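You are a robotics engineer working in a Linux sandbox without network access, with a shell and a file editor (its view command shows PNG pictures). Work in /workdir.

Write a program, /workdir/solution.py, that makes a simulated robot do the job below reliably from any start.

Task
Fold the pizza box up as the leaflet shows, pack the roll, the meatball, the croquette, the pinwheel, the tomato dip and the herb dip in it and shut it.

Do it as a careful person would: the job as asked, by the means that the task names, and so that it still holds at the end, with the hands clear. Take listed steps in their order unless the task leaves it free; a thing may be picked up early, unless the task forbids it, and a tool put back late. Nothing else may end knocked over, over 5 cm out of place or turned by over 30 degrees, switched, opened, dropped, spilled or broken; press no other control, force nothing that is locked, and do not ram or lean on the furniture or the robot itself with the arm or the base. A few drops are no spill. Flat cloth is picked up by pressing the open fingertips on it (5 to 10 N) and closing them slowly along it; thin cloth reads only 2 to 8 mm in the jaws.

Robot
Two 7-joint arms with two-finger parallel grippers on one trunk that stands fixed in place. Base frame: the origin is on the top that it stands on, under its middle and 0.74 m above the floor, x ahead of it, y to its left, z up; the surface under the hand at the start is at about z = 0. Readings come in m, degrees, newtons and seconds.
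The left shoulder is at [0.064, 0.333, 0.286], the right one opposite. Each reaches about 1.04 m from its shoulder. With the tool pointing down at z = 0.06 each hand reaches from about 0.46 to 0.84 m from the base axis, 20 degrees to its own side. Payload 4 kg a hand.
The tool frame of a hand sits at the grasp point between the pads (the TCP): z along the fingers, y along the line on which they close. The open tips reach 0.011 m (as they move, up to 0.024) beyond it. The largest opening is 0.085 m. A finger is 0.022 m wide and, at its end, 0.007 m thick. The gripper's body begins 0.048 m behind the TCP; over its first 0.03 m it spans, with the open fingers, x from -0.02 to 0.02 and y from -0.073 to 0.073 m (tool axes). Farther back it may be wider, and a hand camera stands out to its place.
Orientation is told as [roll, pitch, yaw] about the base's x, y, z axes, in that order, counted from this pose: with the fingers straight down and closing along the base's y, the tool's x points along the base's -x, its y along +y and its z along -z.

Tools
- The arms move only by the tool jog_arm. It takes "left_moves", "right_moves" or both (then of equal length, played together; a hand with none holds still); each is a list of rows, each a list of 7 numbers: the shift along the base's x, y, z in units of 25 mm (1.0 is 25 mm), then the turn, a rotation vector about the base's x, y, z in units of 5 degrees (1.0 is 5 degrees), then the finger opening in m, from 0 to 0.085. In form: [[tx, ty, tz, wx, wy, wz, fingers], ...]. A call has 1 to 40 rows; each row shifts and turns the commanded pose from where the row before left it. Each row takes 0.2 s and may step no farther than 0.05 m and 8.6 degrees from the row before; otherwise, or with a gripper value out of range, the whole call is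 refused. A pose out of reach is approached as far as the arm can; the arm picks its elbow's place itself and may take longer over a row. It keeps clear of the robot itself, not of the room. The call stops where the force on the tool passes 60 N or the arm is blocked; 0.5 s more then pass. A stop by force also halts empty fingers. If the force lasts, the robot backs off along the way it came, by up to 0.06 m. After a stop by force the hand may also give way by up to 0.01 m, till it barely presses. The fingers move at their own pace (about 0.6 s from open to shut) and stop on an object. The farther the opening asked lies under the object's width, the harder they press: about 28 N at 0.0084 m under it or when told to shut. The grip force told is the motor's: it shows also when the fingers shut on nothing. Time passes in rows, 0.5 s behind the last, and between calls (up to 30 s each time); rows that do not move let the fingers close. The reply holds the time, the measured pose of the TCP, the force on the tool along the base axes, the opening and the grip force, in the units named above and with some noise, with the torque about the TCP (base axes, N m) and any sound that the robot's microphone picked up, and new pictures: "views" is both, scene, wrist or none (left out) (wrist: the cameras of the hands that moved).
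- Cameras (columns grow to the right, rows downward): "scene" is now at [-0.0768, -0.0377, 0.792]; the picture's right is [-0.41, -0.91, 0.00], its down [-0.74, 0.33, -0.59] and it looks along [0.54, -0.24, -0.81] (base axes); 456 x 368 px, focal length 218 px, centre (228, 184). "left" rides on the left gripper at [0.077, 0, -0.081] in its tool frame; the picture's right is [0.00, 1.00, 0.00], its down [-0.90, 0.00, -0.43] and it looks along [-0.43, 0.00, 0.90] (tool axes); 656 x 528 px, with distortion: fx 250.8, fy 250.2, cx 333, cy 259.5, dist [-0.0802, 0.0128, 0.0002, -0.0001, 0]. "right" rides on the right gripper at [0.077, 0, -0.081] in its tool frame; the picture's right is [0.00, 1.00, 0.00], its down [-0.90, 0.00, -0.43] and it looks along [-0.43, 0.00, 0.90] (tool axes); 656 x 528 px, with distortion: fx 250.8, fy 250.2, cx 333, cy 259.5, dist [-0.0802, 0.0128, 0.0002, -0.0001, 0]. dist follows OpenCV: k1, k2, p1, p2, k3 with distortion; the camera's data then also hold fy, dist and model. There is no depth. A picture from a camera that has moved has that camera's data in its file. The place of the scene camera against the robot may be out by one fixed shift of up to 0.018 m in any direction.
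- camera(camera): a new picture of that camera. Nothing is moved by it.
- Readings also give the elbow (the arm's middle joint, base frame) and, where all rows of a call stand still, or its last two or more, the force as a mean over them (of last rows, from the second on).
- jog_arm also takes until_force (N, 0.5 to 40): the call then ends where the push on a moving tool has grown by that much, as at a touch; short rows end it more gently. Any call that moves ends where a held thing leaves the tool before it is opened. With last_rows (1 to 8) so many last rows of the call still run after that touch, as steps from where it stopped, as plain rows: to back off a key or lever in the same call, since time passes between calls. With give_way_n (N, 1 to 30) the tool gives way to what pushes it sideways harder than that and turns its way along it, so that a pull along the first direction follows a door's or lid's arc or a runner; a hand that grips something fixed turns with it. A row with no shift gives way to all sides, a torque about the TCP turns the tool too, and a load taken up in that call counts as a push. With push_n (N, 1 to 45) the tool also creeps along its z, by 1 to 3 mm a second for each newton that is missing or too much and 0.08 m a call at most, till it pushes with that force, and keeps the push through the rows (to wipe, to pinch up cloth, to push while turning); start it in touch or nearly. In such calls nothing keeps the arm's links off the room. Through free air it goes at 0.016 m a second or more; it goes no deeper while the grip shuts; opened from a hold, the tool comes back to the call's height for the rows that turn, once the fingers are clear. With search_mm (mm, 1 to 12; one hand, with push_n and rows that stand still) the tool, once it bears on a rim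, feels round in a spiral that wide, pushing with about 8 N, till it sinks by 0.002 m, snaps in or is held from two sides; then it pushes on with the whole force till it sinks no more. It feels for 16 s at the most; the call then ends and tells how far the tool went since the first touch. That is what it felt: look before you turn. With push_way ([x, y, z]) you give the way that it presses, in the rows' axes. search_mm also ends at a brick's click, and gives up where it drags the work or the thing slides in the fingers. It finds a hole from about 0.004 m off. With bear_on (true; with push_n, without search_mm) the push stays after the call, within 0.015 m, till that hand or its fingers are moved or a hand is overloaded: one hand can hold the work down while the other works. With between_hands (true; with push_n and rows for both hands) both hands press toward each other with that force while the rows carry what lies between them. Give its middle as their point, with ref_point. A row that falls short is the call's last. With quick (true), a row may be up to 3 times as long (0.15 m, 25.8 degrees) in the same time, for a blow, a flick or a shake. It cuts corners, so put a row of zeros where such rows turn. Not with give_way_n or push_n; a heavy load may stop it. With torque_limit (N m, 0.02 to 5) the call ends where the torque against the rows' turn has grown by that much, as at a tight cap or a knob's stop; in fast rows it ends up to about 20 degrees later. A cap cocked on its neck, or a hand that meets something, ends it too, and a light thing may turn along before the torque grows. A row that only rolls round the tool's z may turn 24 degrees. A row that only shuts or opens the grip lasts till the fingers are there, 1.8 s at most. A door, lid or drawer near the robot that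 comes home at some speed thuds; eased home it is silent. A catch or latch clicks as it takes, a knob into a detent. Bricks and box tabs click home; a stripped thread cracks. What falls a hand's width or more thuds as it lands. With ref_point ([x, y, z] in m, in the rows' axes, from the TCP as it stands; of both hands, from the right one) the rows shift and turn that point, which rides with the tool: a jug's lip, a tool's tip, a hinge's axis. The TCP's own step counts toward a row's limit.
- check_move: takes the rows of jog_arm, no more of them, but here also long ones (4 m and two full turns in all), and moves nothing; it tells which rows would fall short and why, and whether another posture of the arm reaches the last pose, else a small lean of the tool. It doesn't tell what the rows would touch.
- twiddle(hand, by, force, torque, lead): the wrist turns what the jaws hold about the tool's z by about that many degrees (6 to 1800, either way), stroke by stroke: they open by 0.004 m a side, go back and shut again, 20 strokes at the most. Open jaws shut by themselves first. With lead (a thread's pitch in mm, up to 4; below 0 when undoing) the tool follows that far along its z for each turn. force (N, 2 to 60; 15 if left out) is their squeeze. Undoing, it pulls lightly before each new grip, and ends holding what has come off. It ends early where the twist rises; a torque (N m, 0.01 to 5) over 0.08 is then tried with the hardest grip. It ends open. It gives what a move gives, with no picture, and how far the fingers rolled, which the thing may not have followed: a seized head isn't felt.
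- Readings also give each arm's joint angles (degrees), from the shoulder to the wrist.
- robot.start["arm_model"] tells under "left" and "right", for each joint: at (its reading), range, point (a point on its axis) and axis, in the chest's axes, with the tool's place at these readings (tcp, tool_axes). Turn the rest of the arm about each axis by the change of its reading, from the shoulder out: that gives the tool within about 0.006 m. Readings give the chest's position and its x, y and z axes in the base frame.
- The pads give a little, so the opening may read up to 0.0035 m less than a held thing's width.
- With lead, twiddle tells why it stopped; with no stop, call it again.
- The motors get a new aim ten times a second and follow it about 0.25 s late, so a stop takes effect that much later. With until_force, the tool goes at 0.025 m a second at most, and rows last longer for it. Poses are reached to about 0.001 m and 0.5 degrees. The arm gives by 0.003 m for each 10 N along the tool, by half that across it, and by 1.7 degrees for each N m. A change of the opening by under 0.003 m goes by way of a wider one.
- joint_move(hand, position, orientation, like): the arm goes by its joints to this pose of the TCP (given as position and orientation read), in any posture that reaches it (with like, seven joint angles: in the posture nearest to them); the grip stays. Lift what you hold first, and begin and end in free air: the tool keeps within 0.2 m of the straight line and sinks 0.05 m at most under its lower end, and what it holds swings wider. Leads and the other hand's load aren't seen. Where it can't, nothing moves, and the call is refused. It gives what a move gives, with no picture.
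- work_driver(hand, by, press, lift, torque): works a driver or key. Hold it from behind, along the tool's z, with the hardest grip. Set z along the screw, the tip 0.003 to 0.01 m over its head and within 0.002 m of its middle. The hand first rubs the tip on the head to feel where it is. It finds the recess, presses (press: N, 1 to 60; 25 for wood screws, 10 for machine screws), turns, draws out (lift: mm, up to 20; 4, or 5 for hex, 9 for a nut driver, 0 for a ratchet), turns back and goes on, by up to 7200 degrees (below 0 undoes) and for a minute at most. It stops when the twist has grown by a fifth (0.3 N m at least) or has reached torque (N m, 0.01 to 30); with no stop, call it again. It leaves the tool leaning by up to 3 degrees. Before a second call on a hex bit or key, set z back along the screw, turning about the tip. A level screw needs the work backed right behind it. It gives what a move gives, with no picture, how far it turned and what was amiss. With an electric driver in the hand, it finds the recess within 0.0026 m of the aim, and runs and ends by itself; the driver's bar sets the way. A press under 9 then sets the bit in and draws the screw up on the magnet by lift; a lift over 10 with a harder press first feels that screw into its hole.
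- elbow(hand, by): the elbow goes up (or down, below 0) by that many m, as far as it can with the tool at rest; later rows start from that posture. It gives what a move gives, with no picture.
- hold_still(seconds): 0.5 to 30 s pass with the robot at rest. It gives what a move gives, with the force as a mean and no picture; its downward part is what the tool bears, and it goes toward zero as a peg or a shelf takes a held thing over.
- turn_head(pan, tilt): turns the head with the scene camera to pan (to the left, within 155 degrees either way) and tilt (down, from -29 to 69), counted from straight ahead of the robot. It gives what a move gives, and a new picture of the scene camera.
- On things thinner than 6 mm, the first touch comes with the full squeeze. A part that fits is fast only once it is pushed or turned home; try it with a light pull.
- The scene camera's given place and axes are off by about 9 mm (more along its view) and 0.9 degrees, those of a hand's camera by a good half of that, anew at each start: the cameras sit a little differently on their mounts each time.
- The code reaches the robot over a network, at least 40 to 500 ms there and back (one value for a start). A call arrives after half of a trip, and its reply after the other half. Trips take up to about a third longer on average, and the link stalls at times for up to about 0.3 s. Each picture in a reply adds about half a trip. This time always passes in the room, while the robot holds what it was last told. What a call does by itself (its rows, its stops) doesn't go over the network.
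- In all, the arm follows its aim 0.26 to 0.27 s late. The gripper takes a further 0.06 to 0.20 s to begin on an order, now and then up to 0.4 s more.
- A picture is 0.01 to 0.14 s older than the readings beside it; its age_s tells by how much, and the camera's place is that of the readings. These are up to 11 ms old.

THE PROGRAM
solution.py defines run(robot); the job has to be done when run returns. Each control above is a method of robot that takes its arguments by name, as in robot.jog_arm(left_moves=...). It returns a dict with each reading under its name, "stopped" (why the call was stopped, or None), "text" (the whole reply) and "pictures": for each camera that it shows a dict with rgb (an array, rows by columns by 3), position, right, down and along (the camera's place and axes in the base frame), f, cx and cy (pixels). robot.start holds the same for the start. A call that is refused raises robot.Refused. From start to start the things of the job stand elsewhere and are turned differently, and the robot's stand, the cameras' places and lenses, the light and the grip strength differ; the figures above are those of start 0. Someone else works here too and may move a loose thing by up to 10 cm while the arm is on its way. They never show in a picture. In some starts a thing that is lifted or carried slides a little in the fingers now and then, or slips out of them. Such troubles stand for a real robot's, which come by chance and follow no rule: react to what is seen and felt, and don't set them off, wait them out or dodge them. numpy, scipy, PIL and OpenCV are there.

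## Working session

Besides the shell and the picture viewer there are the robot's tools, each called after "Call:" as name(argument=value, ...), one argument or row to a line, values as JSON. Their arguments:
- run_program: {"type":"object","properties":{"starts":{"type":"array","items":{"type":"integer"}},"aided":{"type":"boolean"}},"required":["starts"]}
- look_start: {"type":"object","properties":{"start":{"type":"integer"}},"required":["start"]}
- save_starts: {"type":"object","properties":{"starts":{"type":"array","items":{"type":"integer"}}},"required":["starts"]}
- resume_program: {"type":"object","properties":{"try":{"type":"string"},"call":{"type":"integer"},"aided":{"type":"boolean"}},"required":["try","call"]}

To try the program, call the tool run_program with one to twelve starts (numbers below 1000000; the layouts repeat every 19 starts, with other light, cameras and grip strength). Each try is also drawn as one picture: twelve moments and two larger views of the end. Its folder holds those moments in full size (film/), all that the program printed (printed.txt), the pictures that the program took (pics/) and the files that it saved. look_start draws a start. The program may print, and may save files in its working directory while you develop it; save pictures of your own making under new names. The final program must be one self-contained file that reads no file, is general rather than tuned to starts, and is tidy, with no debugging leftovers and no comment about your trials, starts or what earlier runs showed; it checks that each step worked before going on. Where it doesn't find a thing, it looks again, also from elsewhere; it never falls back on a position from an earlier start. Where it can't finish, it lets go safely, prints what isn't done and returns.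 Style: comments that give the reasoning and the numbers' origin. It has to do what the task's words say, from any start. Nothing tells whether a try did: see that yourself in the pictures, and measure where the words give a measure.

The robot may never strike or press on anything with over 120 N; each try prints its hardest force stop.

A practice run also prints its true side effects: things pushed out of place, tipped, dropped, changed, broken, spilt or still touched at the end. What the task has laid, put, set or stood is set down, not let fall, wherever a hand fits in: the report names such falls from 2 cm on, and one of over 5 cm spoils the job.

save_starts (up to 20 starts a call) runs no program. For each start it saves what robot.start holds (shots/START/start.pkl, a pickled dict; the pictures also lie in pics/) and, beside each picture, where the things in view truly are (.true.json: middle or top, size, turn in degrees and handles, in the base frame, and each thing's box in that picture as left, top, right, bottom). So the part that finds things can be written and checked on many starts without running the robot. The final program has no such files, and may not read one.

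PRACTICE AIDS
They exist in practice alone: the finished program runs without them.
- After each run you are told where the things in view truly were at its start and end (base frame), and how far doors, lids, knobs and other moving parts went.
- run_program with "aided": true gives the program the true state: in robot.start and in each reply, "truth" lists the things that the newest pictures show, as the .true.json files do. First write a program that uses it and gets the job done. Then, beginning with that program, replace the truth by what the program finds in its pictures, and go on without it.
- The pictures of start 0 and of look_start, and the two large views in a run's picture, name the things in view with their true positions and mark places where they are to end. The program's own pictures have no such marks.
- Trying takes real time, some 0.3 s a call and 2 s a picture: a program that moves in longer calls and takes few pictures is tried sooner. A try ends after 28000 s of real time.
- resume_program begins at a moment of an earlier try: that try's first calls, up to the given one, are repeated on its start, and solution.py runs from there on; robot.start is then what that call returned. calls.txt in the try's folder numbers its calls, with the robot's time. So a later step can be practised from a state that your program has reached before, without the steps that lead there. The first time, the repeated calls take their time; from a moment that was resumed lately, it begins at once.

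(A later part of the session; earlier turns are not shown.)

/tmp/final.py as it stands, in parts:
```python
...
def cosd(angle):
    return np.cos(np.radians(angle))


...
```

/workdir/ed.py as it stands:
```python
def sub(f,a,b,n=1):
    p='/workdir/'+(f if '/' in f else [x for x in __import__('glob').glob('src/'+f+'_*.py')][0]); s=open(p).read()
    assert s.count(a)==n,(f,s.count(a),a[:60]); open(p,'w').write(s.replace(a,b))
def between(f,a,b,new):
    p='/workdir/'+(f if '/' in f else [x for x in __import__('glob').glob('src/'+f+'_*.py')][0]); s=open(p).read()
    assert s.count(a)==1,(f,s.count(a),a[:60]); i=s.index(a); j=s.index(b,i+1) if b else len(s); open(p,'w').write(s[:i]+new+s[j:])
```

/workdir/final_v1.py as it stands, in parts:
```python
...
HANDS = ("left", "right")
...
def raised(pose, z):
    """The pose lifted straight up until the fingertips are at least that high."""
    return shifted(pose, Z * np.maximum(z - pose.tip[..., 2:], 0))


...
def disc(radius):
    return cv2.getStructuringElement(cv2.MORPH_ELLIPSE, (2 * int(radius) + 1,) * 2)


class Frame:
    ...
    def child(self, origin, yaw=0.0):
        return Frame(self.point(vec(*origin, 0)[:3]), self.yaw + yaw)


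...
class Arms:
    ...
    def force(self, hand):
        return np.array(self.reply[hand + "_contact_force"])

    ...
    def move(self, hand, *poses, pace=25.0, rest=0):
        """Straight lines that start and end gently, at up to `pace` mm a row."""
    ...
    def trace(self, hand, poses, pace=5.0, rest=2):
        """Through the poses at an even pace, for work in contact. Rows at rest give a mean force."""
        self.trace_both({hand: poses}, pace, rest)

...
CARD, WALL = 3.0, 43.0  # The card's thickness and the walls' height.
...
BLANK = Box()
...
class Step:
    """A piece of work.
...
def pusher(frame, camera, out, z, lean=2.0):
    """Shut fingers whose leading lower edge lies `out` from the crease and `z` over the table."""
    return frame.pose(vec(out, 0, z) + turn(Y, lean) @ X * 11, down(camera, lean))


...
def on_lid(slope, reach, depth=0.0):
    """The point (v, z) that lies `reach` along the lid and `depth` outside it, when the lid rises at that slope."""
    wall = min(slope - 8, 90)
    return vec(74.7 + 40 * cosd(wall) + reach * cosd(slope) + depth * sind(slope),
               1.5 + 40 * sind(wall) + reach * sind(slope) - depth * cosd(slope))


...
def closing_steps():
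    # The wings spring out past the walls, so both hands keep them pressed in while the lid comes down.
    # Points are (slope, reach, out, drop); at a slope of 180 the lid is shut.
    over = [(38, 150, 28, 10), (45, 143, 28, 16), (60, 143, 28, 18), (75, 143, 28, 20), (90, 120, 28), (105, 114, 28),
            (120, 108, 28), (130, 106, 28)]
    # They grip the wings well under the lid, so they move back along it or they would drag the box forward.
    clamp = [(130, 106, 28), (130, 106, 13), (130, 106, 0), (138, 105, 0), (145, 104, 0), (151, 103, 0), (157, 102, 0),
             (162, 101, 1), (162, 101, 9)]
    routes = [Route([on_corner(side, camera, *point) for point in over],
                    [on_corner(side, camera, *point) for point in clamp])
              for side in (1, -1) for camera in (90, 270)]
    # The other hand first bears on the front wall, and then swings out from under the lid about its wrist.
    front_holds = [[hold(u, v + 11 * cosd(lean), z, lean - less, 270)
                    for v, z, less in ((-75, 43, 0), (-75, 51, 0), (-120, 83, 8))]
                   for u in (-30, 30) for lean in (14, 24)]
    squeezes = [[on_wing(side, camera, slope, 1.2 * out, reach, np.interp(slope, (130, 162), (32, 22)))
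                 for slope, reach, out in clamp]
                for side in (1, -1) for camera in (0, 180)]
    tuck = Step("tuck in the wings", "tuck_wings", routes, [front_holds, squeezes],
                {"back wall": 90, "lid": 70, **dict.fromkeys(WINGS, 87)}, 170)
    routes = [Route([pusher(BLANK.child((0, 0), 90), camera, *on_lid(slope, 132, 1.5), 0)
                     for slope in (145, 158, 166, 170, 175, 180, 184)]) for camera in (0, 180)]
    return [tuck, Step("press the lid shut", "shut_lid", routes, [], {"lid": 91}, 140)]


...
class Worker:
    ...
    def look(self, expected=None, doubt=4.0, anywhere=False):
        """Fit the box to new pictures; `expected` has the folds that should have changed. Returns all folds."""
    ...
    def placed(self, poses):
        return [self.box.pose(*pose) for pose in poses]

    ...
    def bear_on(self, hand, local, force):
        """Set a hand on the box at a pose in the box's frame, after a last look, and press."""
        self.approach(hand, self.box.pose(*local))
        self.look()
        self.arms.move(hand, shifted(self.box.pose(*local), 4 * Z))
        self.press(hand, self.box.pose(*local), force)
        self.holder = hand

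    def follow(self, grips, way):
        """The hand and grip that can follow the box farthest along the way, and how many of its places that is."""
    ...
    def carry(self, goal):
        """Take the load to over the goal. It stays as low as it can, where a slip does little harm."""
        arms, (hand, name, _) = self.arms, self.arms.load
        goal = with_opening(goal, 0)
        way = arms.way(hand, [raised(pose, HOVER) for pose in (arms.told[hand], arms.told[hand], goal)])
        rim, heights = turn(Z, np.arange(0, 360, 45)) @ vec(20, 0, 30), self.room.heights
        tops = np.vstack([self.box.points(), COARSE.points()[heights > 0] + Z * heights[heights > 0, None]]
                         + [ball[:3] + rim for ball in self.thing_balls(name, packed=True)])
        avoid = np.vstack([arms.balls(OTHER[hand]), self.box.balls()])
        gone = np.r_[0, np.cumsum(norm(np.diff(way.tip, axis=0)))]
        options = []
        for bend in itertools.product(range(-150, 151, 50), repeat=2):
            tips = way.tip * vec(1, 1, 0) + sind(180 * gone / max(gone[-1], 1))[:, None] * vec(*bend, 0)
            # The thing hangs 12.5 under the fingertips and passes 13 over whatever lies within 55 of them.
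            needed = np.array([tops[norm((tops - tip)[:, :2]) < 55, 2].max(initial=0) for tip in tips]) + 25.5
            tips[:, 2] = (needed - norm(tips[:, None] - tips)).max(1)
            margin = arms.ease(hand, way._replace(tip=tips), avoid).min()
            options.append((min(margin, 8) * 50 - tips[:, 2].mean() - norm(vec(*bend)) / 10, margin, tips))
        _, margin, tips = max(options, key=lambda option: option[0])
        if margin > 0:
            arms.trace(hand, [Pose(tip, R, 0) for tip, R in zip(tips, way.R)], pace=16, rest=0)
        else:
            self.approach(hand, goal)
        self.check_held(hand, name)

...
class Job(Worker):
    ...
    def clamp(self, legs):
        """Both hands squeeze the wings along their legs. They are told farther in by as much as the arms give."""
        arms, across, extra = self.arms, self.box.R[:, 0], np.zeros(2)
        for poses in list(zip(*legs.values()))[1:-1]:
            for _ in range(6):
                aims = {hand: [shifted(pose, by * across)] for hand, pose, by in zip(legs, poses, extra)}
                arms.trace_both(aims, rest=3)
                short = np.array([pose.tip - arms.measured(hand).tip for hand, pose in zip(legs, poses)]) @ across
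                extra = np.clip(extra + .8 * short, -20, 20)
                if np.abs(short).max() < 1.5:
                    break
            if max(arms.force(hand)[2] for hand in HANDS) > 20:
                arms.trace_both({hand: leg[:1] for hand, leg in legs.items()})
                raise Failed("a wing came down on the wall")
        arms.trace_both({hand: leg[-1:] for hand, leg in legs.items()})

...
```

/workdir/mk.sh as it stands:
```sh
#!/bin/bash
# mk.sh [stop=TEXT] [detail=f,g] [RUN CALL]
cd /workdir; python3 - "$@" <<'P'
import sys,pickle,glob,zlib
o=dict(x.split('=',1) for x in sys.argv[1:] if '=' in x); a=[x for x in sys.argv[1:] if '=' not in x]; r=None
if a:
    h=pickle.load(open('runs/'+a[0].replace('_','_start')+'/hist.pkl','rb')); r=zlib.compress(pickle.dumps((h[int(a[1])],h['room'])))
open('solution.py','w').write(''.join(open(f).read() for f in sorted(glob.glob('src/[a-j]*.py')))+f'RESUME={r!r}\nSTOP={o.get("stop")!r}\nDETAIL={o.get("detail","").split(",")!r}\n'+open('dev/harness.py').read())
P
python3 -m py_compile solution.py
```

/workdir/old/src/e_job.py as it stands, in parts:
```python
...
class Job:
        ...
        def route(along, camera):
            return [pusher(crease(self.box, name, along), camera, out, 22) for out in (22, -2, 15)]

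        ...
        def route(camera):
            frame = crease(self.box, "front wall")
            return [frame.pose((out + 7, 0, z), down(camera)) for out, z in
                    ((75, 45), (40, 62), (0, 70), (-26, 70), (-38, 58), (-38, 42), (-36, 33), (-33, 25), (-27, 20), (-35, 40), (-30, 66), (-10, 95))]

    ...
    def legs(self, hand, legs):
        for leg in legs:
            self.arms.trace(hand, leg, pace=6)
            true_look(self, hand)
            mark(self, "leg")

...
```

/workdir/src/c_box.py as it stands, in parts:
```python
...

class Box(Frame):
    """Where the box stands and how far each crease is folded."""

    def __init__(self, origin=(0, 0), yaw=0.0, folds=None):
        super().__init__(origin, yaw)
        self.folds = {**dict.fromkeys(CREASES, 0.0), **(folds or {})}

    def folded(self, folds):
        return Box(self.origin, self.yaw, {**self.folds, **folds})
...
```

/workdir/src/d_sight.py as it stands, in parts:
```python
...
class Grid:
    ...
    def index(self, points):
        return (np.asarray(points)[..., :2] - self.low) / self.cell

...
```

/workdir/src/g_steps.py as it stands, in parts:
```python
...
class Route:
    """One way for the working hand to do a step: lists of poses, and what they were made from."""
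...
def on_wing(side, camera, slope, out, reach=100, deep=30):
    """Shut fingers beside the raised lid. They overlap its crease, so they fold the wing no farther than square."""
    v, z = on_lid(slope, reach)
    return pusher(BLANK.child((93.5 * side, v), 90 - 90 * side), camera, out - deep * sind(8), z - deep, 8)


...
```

Call:
resume_program(
  try="078_start108",
  call=705,
  aided=true,
)

```text
start 108: the program ran to its end; ended at 1684 s after 74 calls; force stops 0; side effects: none; picture: runs/083_start108/film.png
truly, at the start (base frame, m): pizza box middle [0.336, -0.41, 0.002], turned 98.0 degrees; roll middle [0.154, -0.715, 0.019], turned -112.0 degrees; pizza box inside top [0.334, -0.411, 0.003], turned 98.0 degrees; meatball middle [0.223, -0.736, 0.019], turned -112.0 degrees; croquette middle [0.177, -0.639, 0.017], turned -112.0 degrees; pinwheel middle [0.246, -0.66, 0.014], turned -112.0 degrees; tomato dip middle [0.304, -0.141, 0.015], turned -159.0 degrees; herb dip middle [0.024, -0.138, 0.015], turned 136.0 degrees; pizza box leaflet middle [-0.094, -0.658, 0.133], turned 84.0 degrees; baking tray middle [0.2, -0.688, 0.006], turned -17.0 degrees; pizza box right front ear middle [0.416, -0.281, 0.002], turned to 0.0 degrees (shut 90.0, open 0.0); pizza box left lid wing middle [0.163, -0.544, 0.002], turned to 0.0 degrees (shut 90.0, open 0.0); pin wheel middle [0.3, 0.06, 0.006], turned -79.0 degrees; pizza box left back ear middle [0.258, -0.539, 0.002], turned to 0.0 degrees (shut 90.0, open 0.0); pin wheel middle [0.3, 0.15, 0.006], turned -90.0 degrees; pizza box inner wall middle [0.477, -0.39, 0.002], turned to -0.0 degrees (shut 90.0, open 0.0)
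truly, at the end (base frame, m): pizza box lid middle [0.361, -0.115, 0.066], turned to 69.3 degrees (shut 90.0, open 0.0); pizza box left lid wing middle [0.439, -0.167, 0.053], turned to 87.2 degrees (shut 90.0, open 0.0); pizza box lid flap middle [0.405, -0.06, 0.075], turned to 97.3 degrees (shut 90.0, open 0.0); pizza box right lid wing middle [0.294, -0.052, 0.053], turned to 88.1 degrees (shut 90.0, open 0.0); pizza box left side middle [0.442, -0.169, 0.022], turned to 89.9 degrees (shut 90.0, open 0.0); pizza box wall top middle [0.413, -0.051, 0.042], turned to 88.4 degrees (shut 90.0, open 0.0); pizza box right side middle [0.292, -0.049, 0.022], turned to 90.7 degrees (shut 90.0, open 0.0); pizza box inner wall middle [0.41, -0.054, 0.022], turned to 90.6 degrees (shut 90.0, open 0.0); pizza box front wall middle [0.415, -0.048, 0.022], turned to 89.2 degrees (shut 90.0, open 0.0); pizza box back wall middle [0.319, -0.168, 0.022], turned to 90.6 degrees (shut 90.0, open 0.0); pin wheel middle [0.3, 0.06, 0.006], turned -79.0 degrees; pin wheel middle [0.21, 0.06, 0.006], turned -57.0 degrees; pin wheel middle [0.3, 0.15, 0.006], turned -90.0 degrees; pin wheel middle [0.21, 0.15, 0.006], turned -68.0 degrees; pin wheel middle [0.12, 0.06, 0.006], turned -35.0 degrees; wheel spacer middle [0.325, 0.24, 0.005], turned -90.0 degrees
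truly, parts that move: pizza box right front ear turns from 90 (shut) to 0 (open) degrees: 0 at the start, 0 to 0 on the way, 0 at the end; pizza box left lid wing turns from 90 (shut) to 0 (open) degrees: 0 at the start, 0 to 89 on the way, 87.2 at the end; pizza box left back ear turns from 90 (shut) to 0 (open) degrees: 0 at the start, 0 to 90.5 on the way, 90.5 at the end; pizza box inner wall turns from 90 (shut) to 0 (open) degrees: -0 at the start, -0 to 90.7 on the way, 90.6 at the end; pizza box right side turns from 90 (shut) to 0 (open) degrees: 90.9 at the start, 90.7 to 90.9 on the way, 90.7 at the end; pizza box wall top turns from 90 (shut) to 0 (open) degrees: 88.3 at the start, 88.3 to 88.4 on the way, 88.4 at the end; pizza box front wall turns from 90 (shut) to 0 (open) degrees: 89.2 at the start, 89.2 to 89.3 on the way, 89.2 at the end; pizza box right back ear turns from 90 (shut) to 0 (open) degrees: 91.5 at the start, 91.5 to 91.5 on the way, 91.5 at the end
```

```bash
cd /workdir && ./lg 083_108; python3 t35.py 083
```

```text
== survey at call 705
PLAN 0s (359,-108,133) 2
L#712 (358,-109,133.5) met94/94 err[-1.2 1.5] -0.0 FW=89(89) WT=85(88) IW=94(91) BW=43 F=96(98) LS=89(91) LFE=89 LBE=91 LW=50 RS=89(91) RFE=89 RBE=94(92) RW=46
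L#722 (358,-108,133.4) met96/97 err[-0.9 0.9] -0.2
L#732 (359,-108,133.4) met92/92 err[-1. 0.3] -0.2 BW=90(91) L=39(38)
-#734 1641s clamp l[117.3 -14.7 112.3] w0.1 F[3.5 -1.8 -1.2] r[-71. 11.1 114.] w85.6 F[-4.6 2. 2.] 
 [4.8 -4.3] 2.2 BW=91 L=35 LW=48 RW=75
-#738 1644s clamp l[115. -14.7 112.1] w0.1 F[3.3 -0.7 -1.5] r[-67. 10.7 113.7] w85.6 F[-1.9 1. 2.] 
 [6.1 -5.] 2.6 BW=91 L=35 LW=51 RW=82
-#742 1648s clamp l[101.9 -14.1 112.3] w0.1 F[7.6 -1.3 0.3] r[-58. 10. 113.9] w85.8 F[-6. 1. 0.3] 
 [2. -6.4] 3.6 BW=91 L=35 LW=75 RW=100
-#746 1652s clamp l[101. -14.7 112.] w0.1 F[7.6 -0.4 1.5] r[-56.9 9.6 113.3] w85.8 F[-6. 1.2 1.] 
 [1.4 -6.7] 3.7 BW=91 L=35 LW=80 RW=101
-#750 1656s clamp l[100.2 -23.8 98.8] w0.1 F[4.8 -0.6 1.9] r[-55. -0.1 103.5] w86.5 F[-5.9 1.6 1.1] 
 [0.1 -6.8] 4.5 BW=91 L=43 LW=86 RW=101
-#754 1659s clamp l[99.9 -31.2 85.6] w0.1 F[6.1 -0.5 0.4] r[-55.2 -7.2 93.8] w86.5 F[-4.8 1.2 3.6] 
 [-1.6 -6.3] 5.4 BW=91 L=50 LW=88 RW=99
-#758 1663s clamp l[101.5 -36.6 73.5] w0.1 F[5. -1. -0.4] r[-54.6 -11.9 84.2] w86.5 F[-5.4 1.7 6.] 
 [-2.1 -5.1] 6.7 BW=91 L=56 LW=89 RW=98
-#762 1667s clamp l[101.8 -39.5 61.3] w0.1 F[7.2 -0.8 -3.1] r[-55.2 -17.4 73.3] w86.5 F[-5.3 1.8 5.7] 
-#766 1670s clamp l[101.2 -41.3 52.8] w0.1 F[5.5 -0.1 -0.4] r[-56. -19.1 66.1] w86.5 F[-3. 0.2 5.5] 
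-#770 1674s clamp l[111.6 -40.8 55.1] w0.1 F[-0.3 -0. 0.4] r[-63. -18.7 64.] w85.2 F[0.7 0.3 2.7] 
L#779 (365,-110,141.3) met98/99/99/99 BW=90 L=70 LW=81 RW=112
== tuck in the wings at call 779
EXC SystemError('stop') ['work:2253', 'g:2365']
END 1682s cpu 4 mem 147
083_start108 corner r -1 du -6 dv -3 rot(corner side forward) 7.9 Fz max 6 Fu max 6  ['err[-1.   0.3] -0.2'] [' L=39(38)']
```

```bash
cd /workdir && cat > e1.py <<'EOF'
from ed import *
between('g', "    clamp = [(130, 106, 28)", "    routes = [Route([on_corner", '''    clamp = [(130, 106, 28), (130, 106, 13), (130, 106, 0), (138, 103, 0), (145, 100, 0), (151, 98, 0), (157, 95, 0),
             (162, 93, 1), (162, 93, 9)]
''')
between('g', "    # It pushes in line with", "                for side in (1, -1) for camera in (0, 180)]\n    tuck", '''    # It pushes in line with the first hand's finger, 22 ahead of the point on the lid, or the two would turn the box.
    squeezes = [[on_wing(side, camera, slope, 1.2 * out, reach - 22 / cosd(slope),
                         np.interp(slope, (130, 162), (35, 22))) for slope, reach, out in clamp]
''')
EOF
python3 e1.py && ./mk.sh detail=clamp2 078_108 705
```

```text
(no output)
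```

Call:
resume_program(
  try="078_start108",
  call=705,
  aided=true,
)

```text
start 108: the program ran to its end; ended at 1726 s after 97 calls; force stops 0; side effects: none; picture: runs/084_start108/film.png
truly, at the start (base frame, m): pizza box middle [0.336, -0.41, 0.002], turned 98.0 degrees; roll middle [0.154, -0.715, 0.019], turned -112.0 degrees; pizza box inside top [0.334, -0.411, 0.003], turned 98.0 degrees; meatball middle [0.223, -0.736, 0.019], turned -112.0 degrees; croquette middle [0.177, -0.639, 0.017], turned -112.0 degrees; pinwheel middle [0.246, -0.66, 0.014], turned -112.0 degrees; tomato dip middle [0.304, -0.141, 0.015], turned -159.0 degrees; herb dip middle [0.024, -0.138, 0.015], turned 136.0 degrees; pizza box leaflet middle [-0.094, -0.658, 0.133], turned 84.0 degrees; baking tray middle [0.2, -0.688, 0.006], turned -17.0 degrees; pizza box right front ear middle [0.416, -0.281, 0.002], turned to 0.0 degrees (shut 90.0, open 0.0); pizza box left lid wing middle [0.163, -0.544, 0.002], turned to 0.0 degrees (shut 90.0, open 0.0); pin wheel middle [0.3, 0.06, 0.006], turned -79.0 degrees; pizza box left back ear middle [0.258, -0.539, 0.002], turned to 0.0 degrees (shut 90.0, open 0.0); pin wheel middle [0.3, 0.15, 0.006], turned -90.0 degrees; pizza box inner wall middle [0.477, -0.39, 0.002], turned to -0.0 degrees (shut 90.0, open 0.0)
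truly, at the end (base frame, m): pizza box inside top [0.358, -0.116, 0.003], turned 146.0 degrees; pizza box wall top middle [0.4, -0.054, 0.042], turned to 88.4 degrees (shut 90.0, open 0.0); pizza box lid middle [0.357, -0.119, 0.038], turned to 92.2 degrees (shut 90.0, open 0.0); pizza box inner wall middle [0.398, -0.057, 0.022], turned to 90.6 degrees (shut 90.0, open 0.0); pizza box front wall middle [0.402, -0.051, 0.022], turned to 89.2 degrees (shut 90.0, open 0.0); pizza box lid flap middle [0.395, -0.062, 0.019], turned to 97.1 degrees (shut 90.0, open 0.0); pizza box left lid wing middle [0.435, -0.169, 0.023], turned to 87.2 degrees (shut 90.0, open 0.0); pizza box right lid wing middle [0.281, -0.066, 0.023], turned to 87.2 degrees (shut 90.0, open 0.0); pizza box left side middle [0.44, -0.169, 0.022], turned to 89.9 degrees (shut 90.0, open 0.0); pizza box right side middle [0.279, -0.061, 0.022], turned to 89.9 degrees (shut 90.0, open 0.0); pizza box back wall middle [0.317, -0.178, 0.022], turned to 90.6 degrees (shut 90.0, open 0.0); pin wheel middle [0.3, 0.06, 0.006], turned -79.0 degrees; pin wheel middle [0.21, 0.06, 0.006], turned -57.0 degrees; pin wheel middle [0.3, 0.15, 0.006], turned -90.0 degrees; pin wheel middle [0.21, 0.15, 0.006], turned -68.0 degrees; pin wheel middle [0.12, 0.06, 0.006], turned -35.0 degrees
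truly, parts that move: pizza box right front ear turns from 90 (shut) to 0 (open) degrees: 0 at the start, 0 to 89.5 on the way, 89.5 at the end; pizza box left lid wing turns from 90 (shut) to 0 (open) degrees: 0 at the start, 0 to 91 on the way, 87.2 at the end; pizza box left back ear turns from 90 (shut) to 0 (open) degrees: 0 at the start, 0 to 90.4 on the way, 90.3 at the end; pizza box inner wall turns from 90 (shut) to 0 (open) degrees: -0 at the start, -0 to 90.7 on the way, 90.6 at the end; pizza box right side turns from 90 (shut) to 0 (open) degrees: 90.9 at the start, 89.9 to 90.9 on the way, 89.9 at the end; pizza box wall top turns from 90 (shut) to 0 (open) degrees: 88.3 at the start, 88.3 to 88.4 on the way, 88.4 at the end; pizza box front wall turns from 90 (shut) to 0 (open) degrees: 89.2 at the start, 89.2 to 89.3 on the way, 89.2 at the end; pizza box right back ear turns from 90 (shut) to 0 (open) degrees: 91.5 at the start, 91.5 to 91.5 on the way, 91.5 at the end
```

```bash
cd /workdir && ./lg 084_108 725; python3 t35.py 084; sed -n '/^class Arms/,$p' src/b_arms.py
```

```text
L#732 (359,-108,133.4) met92/91 err[-0.7 0.1] -0.2 BW=90(91) L=39(38)
-#734 1641s clamp l[115.9 -16.2 111.4] w0.1 F[2.6 -0.8 -1.2] r[-70.6 10.8 113.6] w85.2 F[-2.6 1.3 2.4] 
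 [2.2 -5.1] 3.9 BW=91 L=35 LW=50 RW=73
-#738 1644s clamp l[115.6 -16.5 111.6] w0.1 F[3.4 -0.2 -1.] r[-68.2 10.1 113.3] w85.2 F[-2.3 1.6 1.4] 
 [2. -6.2] 4.1 BW=91 L=35 LW=53 RW=74
-#742 1648s clamp l[102.3 -16.3 111.7] w0.1 F[7.7 -2.2 1.2] r[-57.8 9.8 114.2] w86.6 F[-6.2 1.3 1.] 
 [2.5 -7.6] 6.3 BW=91 L=34 LW=73 RW=100
-#746 1652s clamp l[100.5 -16.7 111.4] w0.1 F[9.5 -2.5 2.1] r[-57. 9.4 113.8] w86.8 F[-8.6 2.9 1.4] 
 [1.3 -8.1] 5.9 BW=91 L=34 LW=80 RW=100
-#750 1655s clamp l[100.3 -16.5 111.3] w0.1 F[9. -1.9 2.2] r[-56.9 9.8 113.8] w86.8 F[-8.9 0.5 1.] 
 [1. -8.1] 5.9 BW=90 L=35 LW=81 RW=101
-#754 1659s clamp l[100.1 -25.7 95.2] w0.1 F[10.5 -2.7 -0.9] r[-55.2 1. 102.1] w86.0 F[-9.5 2. 5.4] 
 [-1.6 -3.8] 8.1 BW=90 L=45 LW=90 RW=99
-#758 1663s clamp l[101.5 -30.1 80.9] w0.1 F[9.2 -1.6 -2.] r[-54.8 -5. 92.5] w86.0 F[-7.1 0.4 7.2] 
 [-2.7 -0.6] 9.6 BW=91 L=51 LW=91 RW=98
-#762 1666s clamp l[101.4 -33.7 69.3] w0.1 F[9.8 -1.9 -3.] r[-55.7 -10.6 82.4] w86.4 F[-9.5 1. 9.6] 
-#766 1670s clamp l[101.7 -35.7 58.3] w0.1 F[9.8 -0.4 -2.1] r[-55.9 -11.6 73.9] w86.4 F[-9.8 -0.8 5.9] 
-#770 1674s clamp l[102.2 -36.9 49.8] w0.1 F[10. -0.9 -0.3] r[-55.9 -13.2 66.7] w86.4 F[-8.1 0.6 9.3] 
-#774 1678s clamp l[111.8 -36.5 54.] w0.1 F[-1.3 0.1 -1.1] r[-64.4 -11. 61.7] w85.4 F[1.6 0.1 2.8] 
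L#783 (358,-116,146.0) met98/98/98/94 err[0.1 -0.3] -0.1 BW=86(87) L=76(75) LW=81(87) RW=100(87)
== tuck in the wings at call 783
L#788 (358,-116,146.1) met95/95 err[-0.3 0.] 0.1 RW=100(87)
-#795 1710s shut_lid l[-0.1 -45.5 37.1] w0.1 F[1.4 -0.8 5.4] 
L#801 (359,-116,146.2) met96/96/96/96 err[-0.4 -0.1] 0.1 L=88(92) RW=100(87)
== press the lid shut at call 801
DONE
END 1726s cpu 5 mem 148
084_start108 corner r -1 du -5 dv 6 rot(corner side forward) 12.6 Fz max 10 Fu max 10  ['err[-0.7  0.1] -0.2'] [' L=39(38)']
class Arms:
    """Moves the two arms and keeps track of the poses that they were told."""

    def __init__(self, robot, room):
        self.robot = robot
        self.room = room
        self.reply = robot.start
        self.told = {hand: self.measured(hand) for hand in HANDS}
        self.unreached = {hand: [] for hand in HANDS}  # Poses near which the arm fell short against expectation.
        self.clicks = 0
        self.load = None  # While a thing is carried: the hand, the thing's name and the pose where it was taken.

    def measured(self, hand):
        R = Rotation.from_euler("xyz", self.reply[hand + "_orientation"], degrees=True).as_matrix() @ down(180)
        w = self.reply[hand + "_width"] * 1000
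        return Pose(np.array(self.reply[hand + "_position"]) * 1000 + R[:, 2] * tip_reach(w), R, w)

    def joints(self, hand):
        return np.array(self.reply[hand + "_joint angles"])

    def force(self, hand):
        return np.array(self.reply[hand + "_contact_force"])

    def elbow(self, hand):
        return np.array(self.reply[hand + "_elbow"]) * 1000

    def balls(self, hand):
        return as_obstacle(link_balls(hand, self.elbow(hand), self.measured(hand)))

    def ease(self, hand, poses, avoid=None, bent=12):
        """For each pose the smallest margin, mm or about as many degrees, to any limit or obstacle."""
        joints, balls, spare = postures(hand, poses)
        margins = [((JOINT_LIMITS - np.abs(joints)) * vec(1, 1, 1, 4, 1, 2, 1)).min(-1),
                   (self.room.clearance(balls) - RADII).min(-1),
                   # A nearly straight wrist or elbow makes the joints race.
                   2 * (joints[..., 5] - bent), spare - 12]
        margins += [norm((balls - postures(hand, pose)[1]) * vec(1, 1, .3)).max(-1) - 15
                    for pose in self.unreached[hand]]
        return np.min(margins + ([] if avoid is None else [gaps(balls, avoid)]), 0)

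    def send(self, paths, **options):
        """One call with a pose for each row. Returns why it stopped, if it did."""
        for hand, path in paths.items():
            options[hand + "_moves"] = [
                np.r_[(tcp_of(pose) - tcp_of(last)) / 25, turn_between(last.R, pose.R) / 5,
                      np.clip(pose.w, 0, OPEN) / 1000].tolist() for last, pose in zip([self.told[hand]] + path, path)]
        self.reply = self.robot.jog_arm(**options)
        self.told.update({hand: path[-1] for hand, path in paths.items()})
        self.clicks += sum(heard.count("click") for heard in re.findall("heard:.*", self.reply["text"]))
        short = "out of reach" in self.reply["text"]
        # Rows count from the commanded pose, which a stop sets back to where the hands are.
        for hand in HANDS if self.reply["stopped"] else paths if short else ():
            self.told[hand] = with_opening(self.measured(hand), self.told[hand].w)
            if hand + " hand out of reach" in self.reply["text"]:
                self.unreached[hand].append(self.told[hand])
        return self.reply["stopped"] or ("a pose was out of reach" if short else None)

    def play(self, paths):
        """Go through equally long paths of one pose a row."""
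        while any(paths.values()):
            aims = dict(self.told)
            stopped = self.send({hand: path[:40] for hand, path in paths.items()})
            if not stopped:
                paths = {hand: path[40:] for hand, path in paths.items()}
            elif "left the tool" in stopped and not self.load:
                # Card that both fingers touch counts as held, so leaving it ends the call. Go on from there,
                # and let a hand that was pressing take up its push again.
                done = int(re.search(r"row (\d+)", stopped + " row 40").group(1))
                rest = {hand: paths[hand][min(done, len(paths[hand]) - 1):] if hand in paths else [aims[hand]]
                        for hand in HANDS}
                count = max(map(len, rest.values()))
                paths = {hand: [blend(self.told[hand], path[0], t)._replace(w=path[0].w) for t in (.25, .5, .75)]
                         + path + path[-1:] * (count - len(path) + 1) for hand, path in rest.items()}
            else:
                raise (Blocked if "out of reach" in stopped else Failed)("a move was stopped: %s" % stopped)

    def move(self, hand, *poses, pace=25.0, rest=0):
        """Straight lines that start and end gently, at up to `pace` mm a row."""
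        path, last = [], self.told[hand]
        for pose in poses:
            length, angle = norm(pose.tip - last.tip), norm(turn_between(last.R, pose.R))
            count = int(max(1.5 * length / pace, angle / 5, np.sqrt(length / 1.5), np.sqrt(angle))) + 1
            path += [blend(last, pose, t * t * (3 - 2 * t)) for t in np.arange(1, count + 1) / count]
            last = pose
        self.play({hand: path + path[-1:] * rest})

    def trace(self, hand, poses, pace=5.0, rest=2):
        """Through the poses at an even pace, for work in contact. Rows at rest give a mean force."""
        self.trace_both({hand: poses}, pace, rest)

    def creep(self, hand, poses):
        """From pose to pose with a pause at each, since creases take a second to yield."""
        for pose in poses:
            self.trace(hand, [pose], rest=5)

    def trace_both(self, routes, pace=5.0, rest=2):
        paths = {hand: [self.told[hand]] for hand in routes}
        for poses in zip(*routes.values()):
            legs = [(path[-1], pose) for path, pose in zip(paths.values(), poses)]
            count = int(max(max(norm(b.tip - a.tip) / pace, norm(turn_between(a.R, b.R)) / 4) for a, b in legs)) + 1
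            for path, (a, b) in zip(paths.values(), legs):
                path += [blend(a, b, t) for t in np.arange(1, count + 1) / count]
        self.play({hand: path[1:] + path[-1:] * rest for hand, path in paths.items()})

    def grip(self, hand, w):
        """Set the opening with the TCP at rest; returns the opening reached."""
        self.play({hand: [with_opening(self.told[hand], w)] * 3})
        return self.measured(hand).w

    def swing(self, hand, pose):
        """A move by the joints, which ends with the elbow straight up."""
        orientation = Rotation.from_matrix(pose.R @ down(180).T).as_euler("xyz", degrees=True)
        try:
            self.reply = self.robot.joint_move(hand=hand, position=(tcp_of(pose) / 1000).tolist(),
                                               orientation=orientation.tolist(),
                                               like=postures(hand, pose)[0].tolist())
        except self.robot.Refused:
            self.trace(hand, [Pose(*fields) for fields in zip(*self.way(hand, [self.told[hand], pose]))], pace=25)
            return
        self.told[hand] = pose
        if self.reply["stopped"]:
            self.told[hand] = with_opening(self.measured(hand), pose.w)
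            raise Failed("a move was stopped: %s" % self.reply["stopped"])

    @staticmethod
    def way(hand, stops):
        """The poses along joint moves through these stops."""
        joints = postures(hand, stops)[0]
        legs = [np.linspace(a, b, int(np.max(np.abs(b - a) / vec(2, 2, 2, 3, 5, 4, 10))) + 3)[1:]
                for a, b in zip(joints, joints[1:])]
        return arm_at(hand, np.vstack(legs), stops[0].w)[1]

    def travel(self, hand, goals, floor, avoid=()):
        """Go to one of the goals, best the first, with the fingertips over `floor` and clear of the other arm."""
        start = self.told[hand]
        if norm(goals[0].tip - start.tip) + norm(turn_between(start.R, goals[0].R)) < 1:
            return
        avoid = np.vstack([self.balls(OTHER[hand]), *avoid])
        wanted = min(12, self.ease(hand, [start, goals[0]._replace(w=start.w)], avoid).min() - 3)
        random = np.random.default_rng(0)
        best_margin, best = -np.inf, None
        for attempt in range(900):
            # First the direct way, then ever wider detours from both of its ends.
            goal, spread = goals[attempt // 20 % len(goals)]._replace(w=start.w), min(15 + 3 * attempt, 150)
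            detours = [shifted(pose, random.normal(0, spread, 3) * vec(1, 1, 0) * random.uniform()
                               + Z * random.uniform(0, 2 * spread)) for pose in (start, goal)] if attempt else []
            if detours and self.ease(hand, detours, avoid).min() < wanted:
                continue
            way = self.way(hand, [start] + detours + [goal])
            margin = min(self.ease(hand, way, avoid, -90).min(), way.tip[:, 2].min() - floor + 20)
            if margin > best_margin:
                best_margin, best = margin, detours + [goal]
            if margin >= wanted:
                break
        if best_margin < min(wanted, 0):
            raise Blocked("no free way for the %s arm" % hand)
        for pose in best:
            self.swing(hand, pose)
```

```bash
cd /workdir && cat > e1.py <<'EOF'
from ed import *
between('g', "    clamp = [(130, 106, 28)", "    routes = [Route([on_corner", '''    # The open finger goes 3 past square, which makes up for the give of both hands.
    clamp = [(130, 106, 28), (130, 106, 13), (130, 106, -3), (138, 105, -3), (145, 104, -3), (151, 103, -2),
             (157, 102, -1), (162, 101, 1), (162, 101, 9)]
''')
between('g', "    # It pushes in line with", "                for side in (1, -1) for camera in (0, 180)]\n    tuck", '''    # It pushes in line with the first hand's finger, 20 ahead of the point on the lid, or the two would turn the box.
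    squeezes = [[on_wing(side, camera, slope, max(1.2 * out, 0), reach - 20 / cosd(slope),
                         np.interp(slope, (130, 162), (32, 22))) for slope, reach, out in clamp]
''')
EOF
python3 e1.py && ./mk.sh stop=tuck detail=clamp2 078_108 705
```

```text
(no output)
```

Call:
resume_program(
  try="078_start108",
  call=705,
  aided=true,
)

```text
start 108: the program ran to its end; ended at 1733 s after 131 calls; force stops 0; side effects: none; picture: runs/085_start108/film.png
truly, at the start (base frame, m): pizza box middle [0.336, -0.41, 0.002], turned 98.0 degrees; roll middle [0.154, -0.715, 0.019], turned -112.0 degrees; pizza box inside top [0.334, -0.411, 0.003], turned 98.0 degrees; meatball middle [0.223, -0.736, 0.019], turned -112.0 degrees; croquette middle [0.177, -0.639, 0.017], turned -112.0 degrees; pinwheel middle [0.246, -0.66, 0.014], turned -112.0 degrees; tomato dip middle [0.304, -0.141, 0.015], turned -159.0 degrees; herb dip middle [0.024, -0.138, 0.015], turned 136.0 degrees; pizza box leaflet middle [-0.094, -0.658, 0.133], turned 84.0 degrees; baking tray middle [0.2, -0.688, 0.006], turned -17.0 degrees; pizza box right front ear middle [0.416, -0.281, 0.002], turned to 0.0 degrees (shut 90.0, open 0.0); pizza box left lid wing middle [0.163, -0.544, 0.002], turned to 0.0 degrees (shut 90.0, open 0.0); pin wheel middle [0.3, 0.06, 0.006], turned -79.0 degrees; pizza box left back ear middle [0.258, -0.539, 0.002], turned to 0.0 degrees (shut 90.0, open 0.0); pin wheel middle [0.3, 0.15, 0.006], turned -90.0 degrees; pizza box inner wall middle [0.477, -0.39, 0.002], turned to -0.0 degrees (shut 90.0, open 0.0)
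truly, at the end (base frame, m): pizza box left lid wing middle [0.44, -0.161, 0.051], turned to 87.0 degrees (shut 90.0, open 0.0); pizza box lid middle [0.356, -0.122, 0.064], turned to 72.3 degrees (shut 90.0, open 0.0); pizza box lid flap middle [0.392, -0.058, 0.072], turned to 84.6 degrees (shut 90.0, open 0.0); pizza box left side middle [0.444, -0.162, 0.022], turned to 89.7 degrees (shut 90.0, open 0.0); pizza box right lid wing middle [0.278, -0.07, 0.051], turned to 87.0 degrees (shut 90.0, open 0.0); pizza box wall top middle [0.396, -0.05, 0.042], turned to 88.3 degrees (shut 90.0, open 0.0); pizza box front wall middle [0.398, -0.047, 0.022], turned to 89.2 degrees (shut 90.0, open 0.0); pizza box back wall middle [0.322, -0.181, 0.022], turned to 89.4 degrees (shut 90.0, open 0.0); pizza box right side middle [0.276, -0.067, 0.022], turned to 89.7 degrees (shut 90.0, open 0.0); pin wheel middle [0.3, 0.06, 0.006], turned -79.0 degrees; pin wheel middle [0.21, 0.06, 0.006], turned -57.0 degrees; pin wheel middle [0.3, 0.15, 0.006], turned -90.0 degrees; pin wheel middle [0.21, 0.15, 0.006], turned -68.0 degrees; pin wheel middle [0.12, 0.06, 0.006], turned -35.0 degrees; wheel spacer middle [0.325, 0.24, 0.005], turned -90.0 degrees; pin wheel middle [0.12, 0.15, 0.006], turned -46.0 degrees
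truly, parts that move: pizza box right front ear turns from 90 (shut) to 0 (open) degrees: 0 at the start, 0 to 0 on the way, 0 at the end; pizza box left lid wing turns from 90 (shut) to 0 (open) degrees: 0 at the start, 0 to 92 on the way, 87 at the end; pizza box left back ear turns from 90 (shut) to 0 (open) degrees: 0 at the start, 0 to 90.3 on the way, 90.3 at the end; pizza box inner wall turns from 90 (shut) to 0 (open) degrees: -0 at the start, -0 to 90.7 on the way, 90.7 at the end; pizza box right side turns from 90 (shut) to 0 (open) degrees: 90.9 at the start, 89.7 to 90.9 on the way, 89.7 at the end; pizza box wall top turns from 90 (shut) to 0 (open) degrees: 88.3 at the start, 88.3 to 88.4 on the way, 88.3 at the end; pizza box front wall turns from 90 (shut) to 0 (open) degrees: 89.2 at the start, 89.2 to 89.3 on the way, 89.2 at the end; pizza box right back ear turns from 90 (shut) to 0 (open) degrees: 91.5 at the start, 91.5 to 91.5 on the way, 91.5 at the end
```

```bash
cd /workdir && ./lg 085_108 725; python3 t35.py 085
```

```text
L#732 (359,-108,133.4) met92/92 err[-0.9 0.2] -0.2 BW=90(91) L=39(38)
-#734 1641s clamp l[117.1 -13.8 112.3] w0.1 F[3.4 -0.8 -0.9] r[-70. 10.6 113.7] w85.3 F[-2.9 1.3 1.6] 
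 [-1.1 -8.5] 5.2 BW=91 L=33 LW=54 RW=63
-#738 1644s clamp l[115.8 -14.5 111.8] w0.1 F[3.6 -1.3 -1.] r[-69. 10.8 113.5] w85.4 F[-3.2 1.7 1.3] 
 [-0.9 -8.3] 5.3 BW=91 L=33 LW=56 RW=66
-#742 1648s clamp l[102.6 -13.5 112.2] w0.1 F[9.3 -1.5 0.9] r[-55.5 9.8 114.5] w86.8 F[-9.3 1.5 -0.5] 
 [5.3 -11.] 8.8 BW=91 L=32 LW=72 RW=103
-#746 1652s clamp l[102. -13.7 111.7] w0.1 F[11.9 -2.1 1.6] r[-55. 9.4 114.2] w86.3 F[-9.3 2.7 1.3] 
 [4.5 -10.9] 9.0 BW=91 L=32 LW=76 RW=103
-#750 1655s clamp l[101.5 -14.4 111.6] w0.1 F[13.2 -2.3 1.5] r[-53.6 9.7 114.] w86.1 F[-11.4 1.8 0.7] 
 [4. -11.2] 8.8 BW=90 L=33 LW=85 RW=103
-#754 1658s clamp l[99.9 -14.7 111.4] w0.1 F[15.4 -2.8 3.5] r[-53.3 9.6 113.8] w86.1 F[-12.1 2.8 0.8] 
 [2.9 -11.2] 8.7 BW=90 L=33 LW=92 RW=103
-#758 1662s clamp l[102.1 -24.1 97.7] w0.1 F[14.1 -1.9 2.1] r[-52.9 0.3 104.7] w86.1 F[-11.5 2.2 4.2] 
 [1.9 -7.5] 10.8 BW=91 L=41 LW=90 RW=102
-#762 1666s clamp l[102. -24. 96.8] w0.1 F[15.9 -3.4 0.6] r[-53.1 -0. 104.2] w86.1 F[-13.2 3.2 5.] 
 [1.7 -7.4] 11.3 BW=91 L=42 LW=90 RW=102
-#766 1669s clamp l[101.7 -23.7 96.5] w0.1 F[16.1 -3.7 2.5] r[-53.4 0.3 103.9] w86.1 F[-15.3 1.8 2.3] 
 [1.3 -7.] 11.3 BW=90 L=42 LW=90 RW=102
-#770 1673s clamp l[101.5 -31.7 83.] w0.1 F[18.1 -3. -0.2] r[-54.3 -7.6 94.8] w86.4 F[-16.8 4.1 5.6] 
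 [-0.7 -3.5] 13.7 BW=91 L=50 LW=88 RW=96
-#774 1676s clamp l[101.7 -31.3 82.1] w0.1 F[18.9 -2.4 0.4] r[-54. -7.4 94.5] w86.4 F[-19.7 2.4 3.9] 
 [-0.6 -3.4] 13.6 BW=91 L=50 LW=88 RW=96
-#778 1680s clamp l[101.9 -31.4 81.9] w0.1 F[20.9 -3.4 -1.5] r[-54. -7.8 94.4] w86.4 F[-22.3 4.5 5.4] 
 [-0.5 -3.] 13.8 BW=91 L=51 LW=88 RW=96
-#782 1683s clamp l[102.1 -31.5 81.6] w0.1 F[23.4 -3.2 0.5] r[-53.8 -7.9 94.2] w86.4 F[-23.8 2. 3.7] 
 [-0.3 -3.1] 13.7 BW=91 L=51 LW=88 RW=96
-#786 1686s clamp l[101.6 -31.8 81.8] w0.1 F[25.8 -3. 1.2] r[-54. -7.9 94.2] w86.4 F[-24.6 2.6 4.] 
 [-0.6 -2.8] 13.8 BW=91 L=51 LW=88 RW=96
-#790 1690s clamp l[101.8 -31.7 82.1] w0.1 F[25.7 -3.1 0.3] r[-54. -7.8 94.3] w86.4 F[-28. 3.8 1.5] 
 [-0.2 -3.] 13.6 BW=91 L=51 LW=88 RW=96
-#794 1693s clamp l[100.1 -36. 72.] w0.1 F[24.6 -3.1 0.1] r[-52.7 -12.8 86.1] w86.8 F[-23.7 3.3 6.2] 
 [-0.7 1.5] 16.0 BW=91 L=58 LW=87 RW=87
-#798 1697s clamp l[99.7 -40.4 61.6] w0.1 F[23.5 -2.8 1.9] r[-53.2 -17.2 76.9] w86.8 F[-21.2 3.4 7.9] 
-#802 1701s clamp l[101. -42.4 52.9] w0.1 F[20.8 -3.6 0.8] r[-52.6 -19.2 70.4] w86.8 F[-16.4 3.6 14.8] 
-#806 1704s clamp l[99.8 -42.5 52.5] w0.1 F[17.3 -2.8 1.] r[-53.8 -19.2 70.] w86.8 F[-13.2 2.6 13.8] 
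-#810 1707s clamp l[99.2 -41.9 52.4] w0.1 F[12.4 -2.9 -0.1] r[-54.6 -19.2 70.1] w86.8 F[-11.5 1.1 12.7] 
-#814 1711s clamp l[99.1 -41.9 52.2] w0.1 F[8.4 -2.2 0.5] r[-54.8 -19.1 70.] w86.8 F[-10. 2.1 12.3] 
-#818 1714s clamp l[100.5 -40.8 54.3] w0.1 F[5.2 -0.8 -1.5] r[-53.6 -18.6 66.9] w86.8 F[-6.6 -0.8 5.9] 
-#822 1718s clamp l[100.2 -40.4 54.6] w0.1 F[2.4 -0.2 -2.] r[-53.4 -18.2 65.7] w86.6 F[-2.3 -0.7 4.6] 
!#826 1720s clamp l[102. -41.2 56.7] w0.1 F[0.3 0.4 -0.9] r[-54.5 -16.9 63.9] w85.2 F[-0.7 -0.9 1.1] stopped in row 3 (right hand): the held thing left the tool; the commanded pose is now the measured one
L#836 (359,-116,150.2) met98/99/97/97 BW=88 L=74 F=75 LW=81 RW=97
== tuck in the wings at call 836
EXC SystemError('stop') ['work:2254', 'g:2366']
END 1731s cpu 5 mem 148
085_start108 corner r -1 du -6 dv 5 rot(corner side forward) 16.8 Fz max 15 Fu max 28  ['err[-0.9  0.2] -0.2'] [' L=39(38)']
```

```bash
cd /workdir && cat > t36.py <<'EOF'
import sys,pickle,glob
for run in sys.argv[1:]:
  for d in sorted(glob.glob(f'runs/{run}*')):
    f=open(d+'/views.pkl','rb'); last=None; out=[]
    while True:
        try: v=pickle.load(f)
        except EOFError: break
        for t in v.get('truth') or []:
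            if t['name']=='pizza box lid flap' and (last is None or abs(t['now']-last)>.9): last=t['now']; out.append((v['n'],last))
    print(d,[o for o in out if o[1]>60])
EOF
python3 t36.py 085 084 083 078 070; python3 - <<'EOF'
import re
s=open('/workdir/src/c_box.py').read()
print(s[:s.index('class Box')][:3500])
EOF
```

```text
runs/085_start108 [(710, 97.5), (795, 95.8), (799, 87.4), (803, 84.1)]
runs/084_start108 [(710, 97.5)]
runs/083_start108 [(710, 97.5)]
runs/078_start103 [(613, 98.5)]
runs/078_start108 [(568, 97.5)]
runs/078_start112 [(596, 97.8)]
runs/078_start201 [(593, 98.5)]
runs/078_start213 [(670, 98.8)]
runs/078_start223 [(587, 98.4)]
runs/078_start254 [(591, 97.8)]
runs/078_start275 [(586, 98.9), (789, 99.9)]
runs/070_start58 [(610, 97.6)]
runs/070_start65 [(583, 97.7)]
runs/070_start67 [(615, 98.8)]
runs/070_start68 [(590, 97.5)]
runs/070_start69 [(589, 98.2)]
runs/070_start71 [(569, 95.3)]
runs/070_start72 [(573, 97.5)]
runs/070_start75 [(577, 99.1)]
# ---------------------------------------------------------------- the box

CARD, WALL = 3.0, 43.0  # The card's thickness and the walls' height.
Panel = namedtuple("Panel", "parent hinge outward outline")


def symmetric(*half):
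    return list(half) + [(-u, v) for u, v in half[::-1]]


# The flat blank, measured in pictures from above. From the middle of its floor u runs to the right and v toward
# the lid. Each panel has a point on its crease and the direction in which it lies from there.
PANELS = {
    "floor": Panel(None, (0, 0), 0, symmetric((96.5, -78.2), (96.5, 74.7))),
    "front wall": Panel("floor", (0, -78.2), -90, symmetric((98.5, -118.3), (98.5, -78.2))),
    "wall top": Panel("front wall", (0, -118.3), -90, symmetric((93.5, -125), (93.5, -118.3))),
    "inner wall": Panel("wall top", (0, -125), -90,
                        symmetric((36, -163), (37, -166), (69, -166), (70, -163), (90.5, -163), (93.5, -125))),
    "back wall": Panel("floor", (0, 74.7), 90, symmetric((96, 74.7), (96, 114.8))),
    "lid": Panel("back wall", (0, 114.8), 90, symmetric((92, 114.8), (92, 257.6))),
    "flap": Panel("lid", (0, 257.6), 90, symmetric((86, 257.6), (76, 289.5))),
}
for _name, _s in SIDE.items():
    for _part, _parent, _hinge, _outward, _outline in (
            ("side", "floor", (96.5, 0), 90 + 90 * _s, [(96.5, -75), (136, -75), (136, 71.5), (96.5, 71.5)]),
            ("front ear", _name + " side", (117, -75), -90,
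             [(100, -126), (125, -126), (134, -107), (134, -75), (100, -75)]),
            ("back ear", _name + " side", (117, 71.5), 90,
             [(100, 71.5), (134, 71.5), (134, 98), (124, 118), (100, 118)]),
            ("wing", "lid", (92, 198), 90 + 90 * _s,
             [(92, 120.5), (103, 125), (113, 137), (124.5, 157), (124.5, 239), (92, 251.5)])):
        PANELS[_name + " " + _part] = Panel(_parent, (-_s * _hinge[0], _hinge[1]), _outward,
                                            [(-_s * u, v) for u, v in _outline][::-_s])
CREASES = list(PANELS)[1:]


def cut_pattern():
    """The blank as a picture of panel numbers, 2 px a mm, and points along all rims with their outward normals."""
    pattern, rim = np.full((1200, 1200), -1, np.int8), []
    for index, panel in enumerate(PANELS.values()):
        corners = np.array(panel.outline, float)
        cv2.fillPoly(pattern, [np.round(corners * 2 + 600).astype(np.int32)], index)
        for a, b in zip(corners, np.roll(corners, -1, 0)):
            count, way = int(norm(b - a) / 6), unit(b - a)
            rim += [(index, *(a + (b - a) * (k + .5) / count), CARD / 2, way[1], -way[0], 0) for k in range(count)]
    rim = np.array(rim)
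    return pattern, rim[:, 0].astype(int), rim[:, 1:4], rim[:, 4:]


PATTERN, RIM_PANEL, RIM, RIM_NORMAL = cut_pattern()


def hangs_on(name, crease):
    return name is not None and (name == crease or hangs_on(PANELS[name].parent, crease))


MOVED_BY = np.array([[hangs_on(name, crease) for crease in CREASES] for name in PANELS])
```

```bash
cd /workdir && grep -n "(49, 60)" final_v1.py; cat > e1.py <<'EOF'
from ed import *
between('g', "    # The open finger goes 3 past", "    routes = [Route([on_corner", '''    # The open finger goes 3 past square, which makes up for the give of both hands.
    clamp = [(130, 106, 28), (130, 106, 13), (130, 106, -3), (138, 104, -3), (145, 102, -2), (151, 100, -1),
             (157, 98, 0), (162, 97, 1), (162, 97, 9)]
''')
between('g', "    # It pushes in line with", "                for side in (1, -1) for camera in (0, 180)]\n    tuck", '''    squeezes = [[on_wing(side, camera, slope, max(1.2 * out, 0), 112, np.interp(slope, (130, 162), (26, 22)))
                 for slope, _, out in clamp]
''')
sub('j', '''                extra = np.clip(extra + .8 * short, -20, 20)
                if np.abs(short).max() < 1.5:
                    break
''', '''                if min(abs(arms.force(hand) @ across) for hand in HANDS) > 15:
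                    # Both fingers bear on the creases, so the wings can go no farther.
                    break
                extra = np.clip(extra + .8 * short, -20, 20)
                if np.abs(short).max() < 1.5:
                    break
''')
between('g', "    routes = [Route([pusher(BLANK.child((0, 0), 90), camera, *on_lid", "    return [tuck, Step(", '''    # A flap that was brushed rests at 85 and would land on the front wall, so it is first pushed 6 inside that wall.
    front = BLANK.child((0, 0), 270)
    routes = [Route([pusher(front, camera, out, WALL + 4) for out in (88, 64, 88)],
                    [pusher(front, camera, -22 - v, z, 0)
                     for v, z in (on_lid(slope, 132, 1.5) for slope in (145, 158, 166, 170, 175, 180, 184))])
              for camera in (0, 180)]
''')
sub('j', '''        self.look()
        for pose in self.placed(route.legs[0]):
            self.arms.trace(hand, [pose], pace=6)
''', '''        self.look()
        nudge, press = map(self.placed, route.legs)
        self.arms.move(hand, *nudge, raised(nudge[-1], self.hover), pace=12)
        for pose in press:
            self.arms.trace(hand, [pose], pace=6)
''')
sub('i', '''        # The thing hangs 12.5 under the fingertips and passes 13 over whatever lies within 55 of them.
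        heights = ndimage.maximum_filter(heights, footprint=disc(5)) + 25.5
''', '''        # The thing hangs 12.5 under the fingertips, and up to 30 once it has slid in them.
        # Even so it has to pass over whatever lies within 55.
        heights = ndimage.maximum_filter(heights, footprint=disc(5)) + 35
''')
EOF
python3 e1.py && ./mk.sh detail=clamp2 078_108 705
```

```text
1231:    squeezes = [[on_wing(side, camera, *point) for point in ((49, 60), (49, 35), (50, 5), (52, -9))]
```

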